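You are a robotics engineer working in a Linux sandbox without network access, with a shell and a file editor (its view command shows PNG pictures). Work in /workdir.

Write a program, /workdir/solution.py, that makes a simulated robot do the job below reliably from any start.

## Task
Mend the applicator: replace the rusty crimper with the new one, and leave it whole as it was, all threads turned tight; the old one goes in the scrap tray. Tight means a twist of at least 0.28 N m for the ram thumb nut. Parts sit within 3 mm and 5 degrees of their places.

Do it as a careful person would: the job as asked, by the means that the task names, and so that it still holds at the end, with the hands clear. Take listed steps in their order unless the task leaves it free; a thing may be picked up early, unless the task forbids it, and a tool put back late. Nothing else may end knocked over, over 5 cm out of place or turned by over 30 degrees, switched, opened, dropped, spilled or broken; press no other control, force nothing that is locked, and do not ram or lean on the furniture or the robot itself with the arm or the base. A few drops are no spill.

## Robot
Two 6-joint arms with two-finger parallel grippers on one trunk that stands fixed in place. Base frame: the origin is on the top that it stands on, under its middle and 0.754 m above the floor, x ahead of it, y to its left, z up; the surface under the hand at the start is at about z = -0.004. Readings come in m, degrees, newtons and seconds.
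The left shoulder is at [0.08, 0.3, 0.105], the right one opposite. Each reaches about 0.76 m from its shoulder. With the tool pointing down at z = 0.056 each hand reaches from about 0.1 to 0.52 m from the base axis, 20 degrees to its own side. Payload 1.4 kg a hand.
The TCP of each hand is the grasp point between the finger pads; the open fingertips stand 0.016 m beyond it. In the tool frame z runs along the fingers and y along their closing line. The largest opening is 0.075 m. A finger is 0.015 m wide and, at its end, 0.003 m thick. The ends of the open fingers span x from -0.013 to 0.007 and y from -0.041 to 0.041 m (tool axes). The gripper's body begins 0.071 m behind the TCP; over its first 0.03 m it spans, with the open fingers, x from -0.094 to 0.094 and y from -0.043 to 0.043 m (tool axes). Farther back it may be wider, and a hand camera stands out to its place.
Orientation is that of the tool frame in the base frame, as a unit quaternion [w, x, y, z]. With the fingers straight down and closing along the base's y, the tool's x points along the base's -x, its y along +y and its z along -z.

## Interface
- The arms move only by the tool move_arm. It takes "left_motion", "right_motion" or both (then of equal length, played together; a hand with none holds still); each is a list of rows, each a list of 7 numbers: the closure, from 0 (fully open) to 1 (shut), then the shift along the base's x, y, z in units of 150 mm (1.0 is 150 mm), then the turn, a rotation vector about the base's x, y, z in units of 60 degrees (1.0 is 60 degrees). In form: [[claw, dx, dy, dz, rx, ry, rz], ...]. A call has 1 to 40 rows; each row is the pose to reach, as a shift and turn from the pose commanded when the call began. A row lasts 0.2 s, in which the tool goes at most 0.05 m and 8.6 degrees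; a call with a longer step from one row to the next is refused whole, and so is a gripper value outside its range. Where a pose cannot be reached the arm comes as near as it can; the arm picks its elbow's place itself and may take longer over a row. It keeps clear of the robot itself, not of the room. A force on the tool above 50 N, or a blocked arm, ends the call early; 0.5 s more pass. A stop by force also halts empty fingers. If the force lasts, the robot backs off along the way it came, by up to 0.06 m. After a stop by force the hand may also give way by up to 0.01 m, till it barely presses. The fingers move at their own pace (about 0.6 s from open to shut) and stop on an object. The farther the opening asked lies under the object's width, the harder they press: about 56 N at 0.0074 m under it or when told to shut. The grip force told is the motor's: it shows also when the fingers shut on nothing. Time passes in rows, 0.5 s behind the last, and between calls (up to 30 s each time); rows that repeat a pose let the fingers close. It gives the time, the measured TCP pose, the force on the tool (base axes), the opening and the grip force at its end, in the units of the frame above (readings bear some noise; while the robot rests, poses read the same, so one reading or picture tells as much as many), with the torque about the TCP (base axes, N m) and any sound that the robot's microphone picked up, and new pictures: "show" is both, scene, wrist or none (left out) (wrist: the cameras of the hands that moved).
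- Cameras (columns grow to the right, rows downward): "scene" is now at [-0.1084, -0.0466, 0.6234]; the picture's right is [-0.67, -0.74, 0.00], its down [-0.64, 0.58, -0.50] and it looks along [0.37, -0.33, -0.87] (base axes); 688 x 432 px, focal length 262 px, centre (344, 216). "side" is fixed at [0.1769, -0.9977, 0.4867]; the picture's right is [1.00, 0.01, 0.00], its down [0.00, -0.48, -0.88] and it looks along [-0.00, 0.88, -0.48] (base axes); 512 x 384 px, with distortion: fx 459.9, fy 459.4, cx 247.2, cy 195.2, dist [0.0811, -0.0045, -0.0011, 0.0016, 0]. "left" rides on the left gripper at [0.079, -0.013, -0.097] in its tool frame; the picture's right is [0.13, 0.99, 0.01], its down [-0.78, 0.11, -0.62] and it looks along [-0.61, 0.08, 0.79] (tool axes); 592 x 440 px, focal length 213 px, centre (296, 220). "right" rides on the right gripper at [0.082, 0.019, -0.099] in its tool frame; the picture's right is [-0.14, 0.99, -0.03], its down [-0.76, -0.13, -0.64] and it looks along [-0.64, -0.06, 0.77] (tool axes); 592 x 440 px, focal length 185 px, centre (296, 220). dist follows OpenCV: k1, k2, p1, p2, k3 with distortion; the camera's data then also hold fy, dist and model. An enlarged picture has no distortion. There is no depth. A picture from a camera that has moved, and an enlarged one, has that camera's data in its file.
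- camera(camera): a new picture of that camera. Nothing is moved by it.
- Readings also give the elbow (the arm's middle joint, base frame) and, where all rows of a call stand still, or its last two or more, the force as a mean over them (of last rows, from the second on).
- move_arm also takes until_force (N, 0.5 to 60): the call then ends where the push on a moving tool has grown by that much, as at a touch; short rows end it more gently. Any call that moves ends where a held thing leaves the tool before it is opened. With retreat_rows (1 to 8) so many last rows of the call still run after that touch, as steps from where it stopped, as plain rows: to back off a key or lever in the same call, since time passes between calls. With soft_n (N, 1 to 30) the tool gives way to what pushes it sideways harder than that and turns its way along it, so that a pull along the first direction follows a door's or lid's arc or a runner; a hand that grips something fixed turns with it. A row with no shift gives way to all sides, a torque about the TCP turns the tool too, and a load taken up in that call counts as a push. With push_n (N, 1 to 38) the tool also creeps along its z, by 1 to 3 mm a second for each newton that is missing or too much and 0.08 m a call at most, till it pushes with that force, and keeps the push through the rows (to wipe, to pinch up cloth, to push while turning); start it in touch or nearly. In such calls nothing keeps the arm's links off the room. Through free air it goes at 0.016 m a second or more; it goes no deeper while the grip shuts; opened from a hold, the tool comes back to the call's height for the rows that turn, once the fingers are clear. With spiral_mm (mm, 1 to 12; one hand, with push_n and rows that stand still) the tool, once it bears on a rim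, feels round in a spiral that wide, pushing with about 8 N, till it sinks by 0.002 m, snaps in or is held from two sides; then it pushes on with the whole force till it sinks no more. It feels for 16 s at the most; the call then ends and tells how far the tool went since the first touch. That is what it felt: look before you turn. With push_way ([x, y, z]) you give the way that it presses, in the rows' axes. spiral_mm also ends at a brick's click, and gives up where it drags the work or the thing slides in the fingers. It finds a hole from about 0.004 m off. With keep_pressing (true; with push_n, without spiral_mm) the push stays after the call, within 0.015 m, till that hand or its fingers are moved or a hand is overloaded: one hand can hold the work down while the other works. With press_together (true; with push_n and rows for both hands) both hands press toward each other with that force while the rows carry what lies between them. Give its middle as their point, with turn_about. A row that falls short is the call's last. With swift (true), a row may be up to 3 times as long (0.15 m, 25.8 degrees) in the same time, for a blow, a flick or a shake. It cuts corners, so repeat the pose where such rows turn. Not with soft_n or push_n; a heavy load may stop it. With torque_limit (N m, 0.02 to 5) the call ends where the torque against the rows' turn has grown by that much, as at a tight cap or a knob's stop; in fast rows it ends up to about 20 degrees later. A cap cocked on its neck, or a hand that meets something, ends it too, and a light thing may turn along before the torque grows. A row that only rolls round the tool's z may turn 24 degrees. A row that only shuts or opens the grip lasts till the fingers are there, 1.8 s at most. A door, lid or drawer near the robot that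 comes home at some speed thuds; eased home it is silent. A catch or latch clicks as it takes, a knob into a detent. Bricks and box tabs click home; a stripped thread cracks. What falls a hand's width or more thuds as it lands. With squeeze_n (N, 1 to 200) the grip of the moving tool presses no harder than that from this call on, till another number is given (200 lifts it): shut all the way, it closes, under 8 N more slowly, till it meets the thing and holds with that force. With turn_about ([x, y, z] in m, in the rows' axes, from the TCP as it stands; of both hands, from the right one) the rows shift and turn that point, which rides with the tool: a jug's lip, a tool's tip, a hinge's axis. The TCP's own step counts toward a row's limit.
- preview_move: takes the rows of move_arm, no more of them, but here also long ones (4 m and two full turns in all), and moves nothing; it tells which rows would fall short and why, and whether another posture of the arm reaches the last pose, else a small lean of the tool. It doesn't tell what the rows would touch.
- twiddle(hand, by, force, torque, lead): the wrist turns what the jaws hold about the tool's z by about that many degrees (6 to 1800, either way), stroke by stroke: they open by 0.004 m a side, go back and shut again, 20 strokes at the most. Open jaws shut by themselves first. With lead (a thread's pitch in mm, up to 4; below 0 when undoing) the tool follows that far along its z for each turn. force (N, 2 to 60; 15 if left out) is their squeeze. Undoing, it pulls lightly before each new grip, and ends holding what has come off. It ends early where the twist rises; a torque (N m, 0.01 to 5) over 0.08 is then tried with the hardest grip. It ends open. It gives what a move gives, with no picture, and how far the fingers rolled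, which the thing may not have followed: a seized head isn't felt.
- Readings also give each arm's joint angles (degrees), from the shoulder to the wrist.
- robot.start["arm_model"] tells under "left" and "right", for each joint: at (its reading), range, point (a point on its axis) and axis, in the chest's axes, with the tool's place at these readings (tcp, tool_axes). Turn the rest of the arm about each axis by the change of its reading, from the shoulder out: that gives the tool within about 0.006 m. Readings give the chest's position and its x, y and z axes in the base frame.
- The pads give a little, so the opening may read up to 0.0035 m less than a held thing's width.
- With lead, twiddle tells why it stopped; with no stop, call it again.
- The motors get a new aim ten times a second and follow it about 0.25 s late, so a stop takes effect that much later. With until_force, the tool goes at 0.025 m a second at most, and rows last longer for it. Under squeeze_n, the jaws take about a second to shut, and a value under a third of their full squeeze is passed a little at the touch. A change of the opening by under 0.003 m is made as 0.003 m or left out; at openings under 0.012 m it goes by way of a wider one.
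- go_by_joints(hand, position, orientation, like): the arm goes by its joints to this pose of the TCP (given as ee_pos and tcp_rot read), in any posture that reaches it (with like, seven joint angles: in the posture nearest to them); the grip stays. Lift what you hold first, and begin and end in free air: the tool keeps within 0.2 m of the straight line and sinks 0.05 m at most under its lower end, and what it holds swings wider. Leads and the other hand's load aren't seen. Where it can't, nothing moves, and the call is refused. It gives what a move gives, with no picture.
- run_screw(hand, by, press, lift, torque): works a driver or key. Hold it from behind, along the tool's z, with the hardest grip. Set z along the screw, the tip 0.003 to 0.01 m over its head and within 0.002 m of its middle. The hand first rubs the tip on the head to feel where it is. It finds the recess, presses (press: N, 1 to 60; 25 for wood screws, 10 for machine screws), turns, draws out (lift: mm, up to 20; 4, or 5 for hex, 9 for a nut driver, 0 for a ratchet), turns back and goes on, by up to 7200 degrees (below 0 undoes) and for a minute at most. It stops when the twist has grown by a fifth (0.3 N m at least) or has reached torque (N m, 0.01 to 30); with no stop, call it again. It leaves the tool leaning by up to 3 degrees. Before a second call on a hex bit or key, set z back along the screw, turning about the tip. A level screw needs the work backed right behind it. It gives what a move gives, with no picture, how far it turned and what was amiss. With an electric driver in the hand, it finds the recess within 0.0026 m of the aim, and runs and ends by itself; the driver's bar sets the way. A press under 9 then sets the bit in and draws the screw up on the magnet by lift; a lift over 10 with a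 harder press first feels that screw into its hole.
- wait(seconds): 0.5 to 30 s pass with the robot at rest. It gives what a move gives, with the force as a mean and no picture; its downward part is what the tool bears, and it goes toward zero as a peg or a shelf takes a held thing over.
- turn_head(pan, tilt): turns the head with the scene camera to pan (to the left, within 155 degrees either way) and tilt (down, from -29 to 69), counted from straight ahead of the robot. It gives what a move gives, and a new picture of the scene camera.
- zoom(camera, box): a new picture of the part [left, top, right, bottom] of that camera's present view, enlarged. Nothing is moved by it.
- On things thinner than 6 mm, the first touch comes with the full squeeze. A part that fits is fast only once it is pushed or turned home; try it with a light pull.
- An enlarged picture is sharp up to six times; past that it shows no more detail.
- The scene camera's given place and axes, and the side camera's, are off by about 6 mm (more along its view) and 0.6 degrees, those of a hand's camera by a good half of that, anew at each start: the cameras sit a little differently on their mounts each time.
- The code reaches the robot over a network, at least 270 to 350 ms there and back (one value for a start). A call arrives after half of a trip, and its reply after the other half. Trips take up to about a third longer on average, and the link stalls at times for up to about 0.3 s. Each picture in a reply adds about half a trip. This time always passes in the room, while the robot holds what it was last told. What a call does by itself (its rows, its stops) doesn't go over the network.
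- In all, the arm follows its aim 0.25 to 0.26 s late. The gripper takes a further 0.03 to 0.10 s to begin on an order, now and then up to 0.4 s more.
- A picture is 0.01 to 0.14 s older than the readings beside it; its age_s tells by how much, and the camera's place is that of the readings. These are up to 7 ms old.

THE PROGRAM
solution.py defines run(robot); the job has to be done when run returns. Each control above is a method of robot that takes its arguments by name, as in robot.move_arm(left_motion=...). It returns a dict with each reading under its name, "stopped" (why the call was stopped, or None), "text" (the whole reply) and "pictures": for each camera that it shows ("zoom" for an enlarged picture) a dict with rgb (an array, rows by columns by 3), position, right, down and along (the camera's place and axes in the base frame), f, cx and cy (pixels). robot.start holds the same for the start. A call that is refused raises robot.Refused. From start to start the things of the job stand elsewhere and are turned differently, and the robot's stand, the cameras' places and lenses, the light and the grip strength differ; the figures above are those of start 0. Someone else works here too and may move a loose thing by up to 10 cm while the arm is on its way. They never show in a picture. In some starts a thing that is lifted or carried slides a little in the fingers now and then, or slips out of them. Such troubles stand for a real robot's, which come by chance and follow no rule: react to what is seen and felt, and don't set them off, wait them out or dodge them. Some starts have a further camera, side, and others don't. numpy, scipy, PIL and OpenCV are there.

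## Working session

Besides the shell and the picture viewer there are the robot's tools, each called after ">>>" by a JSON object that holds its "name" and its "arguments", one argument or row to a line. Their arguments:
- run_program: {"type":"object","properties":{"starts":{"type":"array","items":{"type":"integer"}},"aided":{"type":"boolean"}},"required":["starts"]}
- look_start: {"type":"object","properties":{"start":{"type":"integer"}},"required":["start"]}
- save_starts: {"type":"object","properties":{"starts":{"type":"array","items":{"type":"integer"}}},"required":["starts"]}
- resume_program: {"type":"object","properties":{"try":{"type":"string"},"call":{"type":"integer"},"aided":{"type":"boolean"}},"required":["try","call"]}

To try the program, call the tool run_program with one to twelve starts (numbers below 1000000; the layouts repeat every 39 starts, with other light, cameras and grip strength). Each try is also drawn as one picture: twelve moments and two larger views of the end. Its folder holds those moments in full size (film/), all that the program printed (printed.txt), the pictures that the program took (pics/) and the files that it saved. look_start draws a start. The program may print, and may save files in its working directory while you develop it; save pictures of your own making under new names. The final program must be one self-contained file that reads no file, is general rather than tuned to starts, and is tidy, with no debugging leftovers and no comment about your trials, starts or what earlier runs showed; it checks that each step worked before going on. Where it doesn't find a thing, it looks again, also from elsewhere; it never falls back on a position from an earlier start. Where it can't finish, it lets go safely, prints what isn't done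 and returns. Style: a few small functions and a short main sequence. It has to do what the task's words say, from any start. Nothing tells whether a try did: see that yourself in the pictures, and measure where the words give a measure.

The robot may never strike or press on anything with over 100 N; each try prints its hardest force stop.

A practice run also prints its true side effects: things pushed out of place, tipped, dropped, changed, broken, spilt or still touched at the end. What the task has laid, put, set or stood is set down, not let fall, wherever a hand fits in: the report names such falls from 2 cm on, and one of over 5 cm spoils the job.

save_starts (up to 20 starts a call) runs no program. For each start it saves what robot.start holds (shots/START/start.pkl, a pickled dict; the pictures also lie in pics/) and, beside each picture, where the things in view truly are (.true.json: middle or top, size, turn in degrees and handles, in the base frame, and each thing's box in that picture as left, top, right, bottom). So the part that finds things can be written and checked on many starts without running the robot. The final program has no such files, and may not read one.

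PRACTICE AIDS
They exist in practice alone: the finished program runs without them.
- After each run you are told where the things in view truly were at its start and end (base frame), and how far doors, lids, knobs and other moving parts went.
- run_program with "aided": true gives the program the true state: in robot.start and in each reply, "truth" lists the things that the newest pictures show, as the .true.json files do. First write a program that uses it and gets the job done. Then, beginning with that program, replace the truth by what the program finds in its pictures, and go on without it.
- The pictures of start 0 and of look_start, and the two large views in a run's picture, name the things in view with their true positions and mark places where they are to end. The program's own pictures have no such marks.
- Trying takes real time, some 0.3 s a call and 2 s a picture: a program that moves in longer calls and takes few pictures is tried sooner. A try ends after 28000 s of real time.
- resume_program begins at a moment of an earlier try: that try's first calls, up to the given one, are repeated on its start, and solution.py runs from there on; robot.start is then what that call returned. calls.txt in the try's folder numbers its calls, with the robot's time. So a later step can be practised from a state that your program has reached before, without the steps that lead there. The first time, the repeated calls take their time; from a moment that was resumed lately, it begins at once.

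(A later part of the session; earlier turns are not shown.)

```bash
cd /workdir && wc dev/sol.py && sed -n 1,420p dev/sol.py
```

```text
  996  5899 47151 dev/sol.py
"""Mend the applicator: change its rusty crimper for the new one.

Lengths are in mm and angles in degrees; a pose is a 4 x 4 matrix. The hand's
camera finds everything by fitting the things' edges to its pictures.
"""
from collections import namedtuple
from contextlib import suppress
from itertools import product

import cv2
import numpy as np
from numpy.linalg import inv, norm
from scipy.optimize import least_squares
from scipy.spatial import ConvexHull
from scipy.spatial.transform import Rotation


class Trouble(Exception):
    """A step did not work."""


# ---------------------------------------------------------------- poses

def pose(shift=(0, 0, 0), turn=(0, 0, 0)):
    T = np.eye(4)
    T[:3, :3] = cv2.Rodrigues(np.radians(np.array(turn, float)))[0]
    T[:3, 3] = shift
    return T


def level(place, yaw=0):
    return pose(place, (0, 0, yaw))


def step(x):
    return pose(x[:3], x[3:])


def as_step(T):
    return np.r_[T[:3, 3], Rotation.from_matrix(T[:3, :3]).as_rotvec(degrees=True)]


def difference(A, B):
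    """Shift and turn, in base axes, that lead from pose B to pose A."""
    return np.r_[A[:3, 3] - B[:3, 3], as_step(A @ inv(B))[3:]]


def moved(T, points):
    return np.asarray(points, float) @ T[:3, :3].T + T[:3, 3]


def raised(T, by):
    return pose((0, 0, by)) @ T


def heading(T):
    return np.degrees(np.arctan2(T[1, 0], T[0, 0]))


def tilt(T):
    return np.degrees(np.arccos(min(1, abs(T[2, 2]))))


def apart(A, B):
    return norm(A[:2, 3] - B[:2, 3])


def between(A, B, pace, turn):
    """Even steps from pose A to pose B."""
    way = difference(B, A)
    n = int(max(norm(way[:3]) / pace, norm(way[3:]) / turn)) + 1
    return [pose(A[:3, 3] + way[:3] * t, way[3:] * t) @ pose(-A[:3, 3]) @ A for t in np.arange(1, n + 1) / n]


def pointing_down(place, yaw):
    """The hand with its fingers down and its camera toward yaw."""
    return level(place, yaw) @ pose(turn=(180, 0, 0))


# ---------------------------------------------------------------- shapes
# An edge sample is a point, a tangent and a sign that tells whether the inner
# side is the brighter (1), the darker (-1) or either (0). Solids are convex.

Shape = namedtuple("Shape", "edges solids")
SEAT, THICK, STUD_X, STUD_TOP, FINGERTIP = 30, 8, 25, 74.5, 14.7
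NUT_HEIGHT, THREAD, PITCH, TRAY_FLOOR, TRAY_RIM = 15, 6, 1, 4, 27


def lines(corners, z=None, bright=0, gap=1.5, closed=True, most=99):
    corners = np.array([c if z is None else (*c, z) for c in corners], float)
    rows = []
    for a, b in zip(corners, np.roll(corners, -1, 0) if closed else corners[1:]):
        n = int(np.clip(norm(b - a) / gap, 1, most))
        rows += [[*(a + (b - a) * (i + .5) / n), *((b - a) / norm(b - a)), bright] for i in range(n)]
    return np.array(rows)


def ring(x, y, z, radius, bright=0, n=20):
    a = np.arange(n) * 2 * np.pi / n
    c, s, o = np.cos(a), np.sin(a), np.zeros(n)
    return np.c_[x + radius * c, y + radius * s, o + z, -s, c, o, o + bright]


def oblong(x0, x1, y0, y1):
    return [(x0, y0), (x1, y0), (x1, y1), (x0, y1)]


def prism(corners, z0, z1):
    return np.array([(c[0], c[1], z) for c in corners for z in (z0, z1)], float)


def sized(shape, scale):
    return Shape(shape.edges * ([scale] * 3 + [1] * 4), [s * scale for s in shape.solids])


def plate_shape(width, nose, bore=3.5):
    """A flat part with two holes; nose is its outline's right half ahead of them."""
    half = [(-34, -width / 2)] + nose
    outline = half + [(x, -y) for x, y in half[::-1]]
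    holes = [ring(x, 0, THICK, bore, n=24) for x in (-STUD_X, STUD_X)]
    return Shape(np.vstack([lines(outline, THICK, gap=1.1, most=18)] + holes), [prism(outline, 0, THICK)])


def finger_shape(gap):
    outline = [(-44, 1.9, -29.1), (-17.3, .1, 1), (-4.8, .1, 14.75), (5.85, .1, 14.6),
               (6.1, 2.8, 14.75), (6.45, 7.65, -12.95), (6.65, 26.7, -58.9)]
    knuckle = [(6.5, 0, -13), (6.5, 7.7, -13), (-30, 0, -13), (-30, 7.7, -13)]
    solids = [np.vstack([knuckle, prism(oblong(-5, 6, 0, 2.8), 14, 14.7)]),
              np.vstack([knuckle, prism(oblong(-72, 6.7, 0, 27), -75, -59)])]
    edges = lines(outline, bright=1, gap=1, closed=False) + [0, gap / 2, 0, 0, 0, 0, 0]
    return Shape(np.vstack([edges, edges * [1, -1, 1, 1, -1, 1, -1]]),
                 [(s + [0, gap / 2, 0]) * [1, side, 1] for s in solids for side in (1, -1)])


BODY = Shape(
    np.vstack([lines([(-112, y), (82, y)], 9, gap=4, closed=False) for y in (-45, 45)]
              + [lines([(x, -37), (x, 37)], 9, gap=4, closed=False) for x in (-120, 90)]
              + [ring(x, y, 13.95, 2.05, -1) for x in (-108, 78) for y in (-34, 34)]
              + [ring(-58, y, 25.05, 1.6, -1) for y in (-21.5, 21.5)]
              + [lines(oblong(-12.05, 32.05, -38.5, -25.4), 10.1, 1),
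                 lines(oblong(-77, -65, -14.1, 14.1), 38.3, gap=2.5)]),
    [prism(oblong(-120, 90, -45, 45), 0, 9), prism(oblong(-85, 48, -14, 14), 9, 26),
     prism(oblong(-70, -46, -29, 29), 9, 22), prism(oblong(-77, -65, -14, 14), 9, 38.3),
     prism(oblong(-116, -78, -17, 17), 9, 42)])
NUT = Shape(np.vstack([ring(0, 0, NUT_HEIGHT, 12.2, n=48), ring(0, 0, NUT_HEIGHT, 3.1, n=32)]),
            [prism(ring(0, 0, 0, 12.5, n=12), 5, NUT_HEIGHT)])
STACK = Shape(np.zeros((0, 7)), [prism(oblong(-34, 68, -12, 12), SEAT, 54), prism(oblong(-37, 37, -13, 13), SEAT, 78)])
STUDS = Shape(np.zeros((0, 7)), [prism(ring(x, 0, 0, 2.5, n=8), SEAT, STUD_TOP) for x in (-STUD_X, STUD_X)])
CRIMPER = plate_shape(20, [(52, -10), (68, -7), (68, -3.8), (64, -2.5), (56.3, -1.8)])
SPACER = plate_shape(22, [(34, -11)])
PUNCH = plate_shape(24, [(46, -12), (62, -7.1), (62, -5.8), (58, -4.3), (49.8, -3.3)])
CLAMP = plate_shape(26, [(34, -13)])


# ---------------------------------------------------------------- vision

Match = namedtuple("Match", "pose support info")


def hidden(points, eye, solids, margin):
    """Which points cannot be seen from eye for the solids, grown by margin."""
    out = np.zeros(len(points), bool)
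    for solid in solids:
        planes = ConvexHull(solid).equations
        far = planes[:, :3] @ eye + planes[:, 3] - margin
        near = points @ planes[:, :3].T + planes[:, 3] - margin
        cross = near / (near - far + 1e-12)
        enter = np.where(near > 0, np.where(far < 0, cross, 2), 0).max(1)
        out |= enter < np.where((near <= 0) & (far > 0), cross, 1).min(1)
    return out


def camera_pose(data):
    T = pose(1000 * np.array(data["position"]))
    T[:3, :3] = Rotation.from_matrix(np.c_[data["right"], data["down"], data["along"]]).as_matrix()
    return T


def edge_maps(image):
    """How clear an edge there is at each pixel, for eight directions across it."""
    gx, gy = (cv2.Sobel(image, -1, *d, scale=.25) for d in ((1, 0), (0, 1)))
    maps = []
    for a in np.arange(8) * np.pi / 8:
        c, s = float(np.cos(a)), float(np.sin(a))
        across = norm(gx * c + gy * s, axis=2) - 1.5 * norm(gy * c - gx * s, axis=2)
        clear = np.clip((across / (image.mean(2) + 40) - .03) / .12, 0, 1)
        maps.append(cv2.GaussianBlur(cv2.dilate(clear, np.ones((3, 3))), (0, 0), 1))
    return maps


class Picture:
    """A picture, the camera's true pose, and the solids that ride in front of it."""

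    def __init__(self, data, camera, screens):
        self.image = cv2.GaussianBlur(data["rgb"].astype("f4"), (0, 0), .8)
        self.f, self.centre = data["f"], np.array([data["cx"], data["cy"]]) - .5
        self.size = np.array(self.image.shape[1::-1])
        self.told, self.camera, self.screens = camera_pose(data), camera, screens

    def pixels(self, points):
        local = (points - self.camera[:3, 3]) @ self.camera[:3, :3]
        return local[..., :2] / np.maximum(local[..., 2:], 1) * self.f + self.centre

    def colours(self, uv):
        return cv2.remap(self.image, uv.astype("f4"), None, cv2.INTER_LINEAR, borderMode=cv2.BORDER_REPLICATE)

    def shows(self, points, others=()):
        uv = self.pixels(points)
        inside = np.all((uv > 4) & (uv < self.size - 5), 1)
        return inside & ~hidden(points, self.camera[:3, 3], [*self.screens, *others], 1.5)

    def from_above(self, frame, grid):
        """The picture laid onto a frame's x-y plane (rows along y), and where that is valid."""
        uv = self.pixels(moved(frame, np.stack(np.broadcast_arrays(grid[None], grid[:, None], 0), -1)))
        clear = np.ones(self.image.shape[:2], "u1")
        for solid in self.screens:
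            cv2.fillConvexPoly(clear, cv2.convexHull(self.pixels(solid).astype("i4")), 0)
        clear = cv2.erode(clear, np.ones((9, 9)), borderValue=0)
        return self.colours(uv), cv2.remap(clear, uv.astype("f4"), None, cv2.INTER_NEAREST) > 0

    def steps(self, uv, normal, bright, reach):
        """Where, and how clearly, the colour steps along each normal."""
        offsets = np.arange(-reach - 2, reach + 3.)
        line = uv[:, None] + offsets[:, None] * normal[:, None]
        side = (normal[:, ::-1] * [1, -1])[:, None]
        colour = sum(self.colours(line + k * side) for k in (-1, 0, 1)) / 3
        slope = colour[:, 2:] - colour[:, :-2]
        size = norm(slope, axis=2)
        a, b, c = size[:, :-2], size[:, 1:-1], size[:, 2:]
        peak = (b > a) & (b >= c) & (slope[:, 1:-1].sum(2) * bright[:, None] >= 0)
        where = offsets[2:-2] + np.clip((c - a) / np.maximum(4 * b - 2 * a - 2 * c, 1e-6), -.5, .5)
        return where, peak * np.clip((b / (colour[:, 2:-2].mean(2) + 40) - .04) / .2, 0, 1)

    def fit(self, shape, guess, spread, reach=3, others=()):
        """Draw a shape onto the edges within reach of it; spread is the guess's uncertainty."""
        points = moved(guess, shape.edges[:, :3])
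        own = [moved(guess, s) for s in shape.solids]
        edges = shape.edges[self.shows(points, others) & ~hidden(points, self.camera[:3, 3], own, -.3)]
        if len(edges) < .2 * len(points):
            return Match(guess, 0, None)

        def trace(x, ahead=0):
            return self.pixels(moved(guess @ step(x), edges[:, :3] + ahead * edges[:, 3:6]))

        x, rows, prior = np.zeros(6), np.arange(len(edges)), np.diag(1 / np.square(spread))
        widest = max(4, reach * self.f / norm(points.mean(0) - self.camera[:3, 3]))
        for span in np.geomspace(widest, 3, 4).round():
            uv = trace(x)
            normal = (trace(x, .1) - uv)[:, ::-1] * [1, -1]
            normal /= norm(normal, axis=1, keepdims=True) + 1e-9
            where, strength = self.steps(uv, normal, edges[:, 6], span)
            J = np.array([((trace(x + .01 * e) - uv) * normal).sum(1) / .01 for e in np.eye(6)]).T
            start = x
            for width in span * np.array([.6, .5, .4, .3, .25, .25]):
                miss = where - (J @ (x - start))[:, None]
                weight = strength / (1 + (miss / width) ** 2) ** 2 / 2
                best = weight.argmax(1)
                miss, weight = miss[rows, best], weight[rows, best]
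                info = J.T @ (J * weight[:, None])
                x = x + np.linalg.solve(info + prior, J.T @ (weight * miss) - prior @ x)
        return Match(guess @ step(x), np.mean((abs(miss) < 1.2) & (weight > .02)), info)

    def candidates(self, shape, around, radius, yaws, cell, count=5):
        """Level poses near a place at which a shape's flat edges meet the picture's."""
        top = np.median(shape.edges[:, 2])
        edges = shape.edges[abs(shape.edges[:, 2] - top) < 5][::2]
        rim = int(norm(edges[:, :2], axis=1).max() / cell) + 2
        n = int(radius / cell)
        grid = cell * np.arange(-n - rim, n + rim + 1)
        image, valid = self.from_above(raised(pose(around), top), grid)
        maps = [m * valid for m in edge_maps(image)]
        best, turned = np.zeros((2, 2 * n + 1, 2 * n + 1), "f4")
        for yaw in yaws:
            R = level((0, 0, 0), yaw)
            spots = (moved(R, edges[:, :3]) / cell).round().astype(int) + rim
            ways = ((np.degrees(np.arctan2(edges[:, 4], edges[:, 3])) + yaw + 90) / 22.5).round().astype(int) % 8
            votes = np.zeros_like(best)
            for (u, v, _), way in zip(spots, ways):
                votes += maps[way][v:v + 2 * n + 1, u:u + 2 * n + 1]
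            turned[votes > best] = yaw
            best = np.maximum(best, votes)
        found = []
        while len(found) < count and best.max() > .25 * len(edges):
            v, u = np.unravel_index(best.argmax(), best.shape)
            found.append(level(np.add(around, [(u - n) * cell, (v - n) * cell, 0]), turned[v, u]))
            cv2.circle(best, (int(u), int(v)), 6, 0, -1)
        return found


def best_of(matches):
    return max(matches, key=lambda m: m.support, default=Match(None, 0, None))


# ---------------------------------------------------------------- the arm

class Arm:
    """One arm, moved and read in true poses: its readings corrected by a model of their errors."""
    JOINTS = [0, 1, 3, 4, 5, 6]
    STICK = np.array([.4, .6, .75, .45, .35, .5])    # how far friction lets each joint lag
    SAG = np.array([0, .65, 1.15, 0, 0, 0]) / 250    # each joint's give per mm of lever

    def __init__(self, robot, side):
        self.robot, self.side, self.reply = robot, side, robot.start
        model, chest = robot.start["arm_model"][side], 1000 * np.array(robot.start["chest position"])
        self.home, self.limits, axes, points = (
            np.array(model[key], float)[self.JOINTS] for key in ("at", "range", "axis", "point"))
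        self.axes, self.points = axes / norm(axes, axis=1, keepdims=True), 1000 * points + chest
        self.tool = pose(1000 * np.array(model["tcp"]) + chest)
        self.tool[:3, :3] = Rotation.from_matrix(np.transpose(model["tool_axes"])).as_matrix()
        self.foot = self.points[0] * [1, 1, 0]
        self.offsets, self.flange = np.zeros(6), np.eye(4)
        self.aim, self.opening, self.load = self.told, 75, []
        self.lens = robot.camera(camera=side)["pictures"][side]
        self.told_mount = self.mount = inv(self.told) @ camera_pose(self.lens)

    def read(self, name):
        return np.array(self.reply[f"{self.side}_{name}"])

    @property
    def joints(self):
        return self.read("joint angles")[self.JOINTS]

    @property
    def gap(self):
        return 1000 * self.read("finger_gap")

    @property
    def told(self):
        turn = Rotation.from_quat(np.roll(self.read("tcp_rot"), -1)).as_rotvec(degrees=True)
        return pose(1000 * self.read("ee_pos"), turn)

    @property
    def hand(self):
        return self.corrected(self.told, self.joints)

    def forward(self, joints):
        """The tool's pose at these joint angles, and its motion per degree of each."""
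        T, axes, points = np.eye(4), [], []
        for axis, point, angle in zip(self.axes, self.points, joints - self.home):
            axes.append(T[:3, :3] @ axis)
            points.append(moved(T, point))
            turn = pose(point, axis * angle)
            turn[:3, 3] -= turn[:3, :3] @ point
            T = T @ turn
        T = T @ self.tool
        return T, np.c_[np.radians(np.cross(axes, T[:3, 3] - np.array(points))), axes].T

    def corrected(self, told, joints):
        plain, J = self.forward(joints)
        true, _ = self.forward(joints + self.offsets - self.SAG * np.degrees(J[2]))
        return true @ inv(plain) @ told @ self.flange

    def solve(self, hand):
        """The joint readings at which the hand truly has this pose, and their room to the limits."""
        wrist = moved(hand, moved(inv(self.tool), self.points[5])) - self.foot
        bearing = np.degrees(np.arctan2(wrist[1], wrist[0]))
        roll = (heading(hand) - bearing) % 360 - 180
        joints = np.array([bearing * np.sign(self.axes[0, 2]), 10, 80, 85, 90, roll * np.sign(self.axes[5, 2])])
        for _ in range(25):
            told, J = self.forward(joints)
            miss = difference(hand, self.corrected(told, joints))
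            if norm(miss) < .02:
                return joints, min((joints - self.limits[:, 0]).min(), (self.limits[:, 1] - joints).min())
            joints = joints + np.clip(np.linalg.lstsq(J, miss, rcond=None)[0], -20, 20)
        return joints, -90

    def aim_for(self, hand):
        """The pose that the motors read when the hand truly has this one."""
        return self.forward(self.solve(hand)[0])[0]

    def rows(self, aims):
        rows = [[1 - self.opening / 75, *(difference(a, self.aim) / ([150] * 3 + [60] * 3))] for a in aims]
        return {f"{self.side}_motion": np.array(rows).tolist()}

    def follow(self, ways, pace=30, turn=8, **options):
        """Go through these aims; tells whether it got to the end."""
        aims = [aim for a, b in zip([self.aim] + ways, ways) for aim in between(a, b, pace, turn)]
        for first in range(0, len(aims), 40):
            batch = aims[first:first + 40]
            self.reply = self.robot.move_arm(**self.rows(batch), **options)
            self.aim = self.told if self.reply["stopped"] else batch[-1]
            if self.reply["stopped"]:
                return False
        return True

    def route(self, hand, floor=lambda at: 0):
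        """Aims that lead to a pose by the joints, on the way no lower than the floor."""
        start, end = self.joints, np.clip(self.solve(hand)[0], *(self.limits + [2, -2]).T)
        n = int(abs(end - start) @ [1, .7, .7, 0, 1, 1] / 15) + 3
        ways = [self.forward(joints)[0] for joints in np.linspace(start, end, n)]
        goal = ways[-1].copy()
        sag = goal[2, 3] - self.corrected(goal, end)[2, 3]
        for way, z in zip(ways, np.linspace(self.told[2, 3], goal[2, 3], n)):
            way[2, 3] = max(z, floor(way) + sag)
        return ways + [goal]

    def reaches(self, hands):
        """Whether the hand can go through these poses."""
        if min(self.solve(hand)[1] for hand in hands) < 2:
            return False
        aims = self.route(hands[0]) + [self.aim_for(hand) for hand in hands[1:]]
        return "every row is in reach" in self.robot.preview_move(**self.rows(aims[-40:]))["text"]

    def slide(self, hand, pace=8):
        """Go straight to a pose, each joint led by as much as it will lag."""
        start, end = self.solve(self.hand)[0], self.solve(hand)[0]
        lead = self.STICK * np.tanh(8 * (end - start) / max(1, abs(end - start).max()))
        return self.follow([self.forward(joints + lead)[0] for joints in (start, end)], pace)

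    def settle(self, hand, within=.8):
        """Come to rest at a pose: a dying wiggle frees the joints from their friction."""
        joints = self.solve(hand)[0]
        wiggle = [self.forward(joints + self.STICK * [1, 1, -1, 1, 1, 1] * size)[0]
                  for size in [*(2.6 * (-.87) ** np.arange(12)), 0]]
        for _ in range(4):
            self.follow(between(self.aim, wiggle[-1], 10, 6) + wiggle, 45)
            miss = difference(self.hand, hand)
            self.aim = self.aim @ step(as_step(inv(self.aim) @ self.told) * (1 if norm(miss) > 1.5 else .4))
            if norm(miss * [1, 1, .8, .4, .4, .4]) < within:
                break
```

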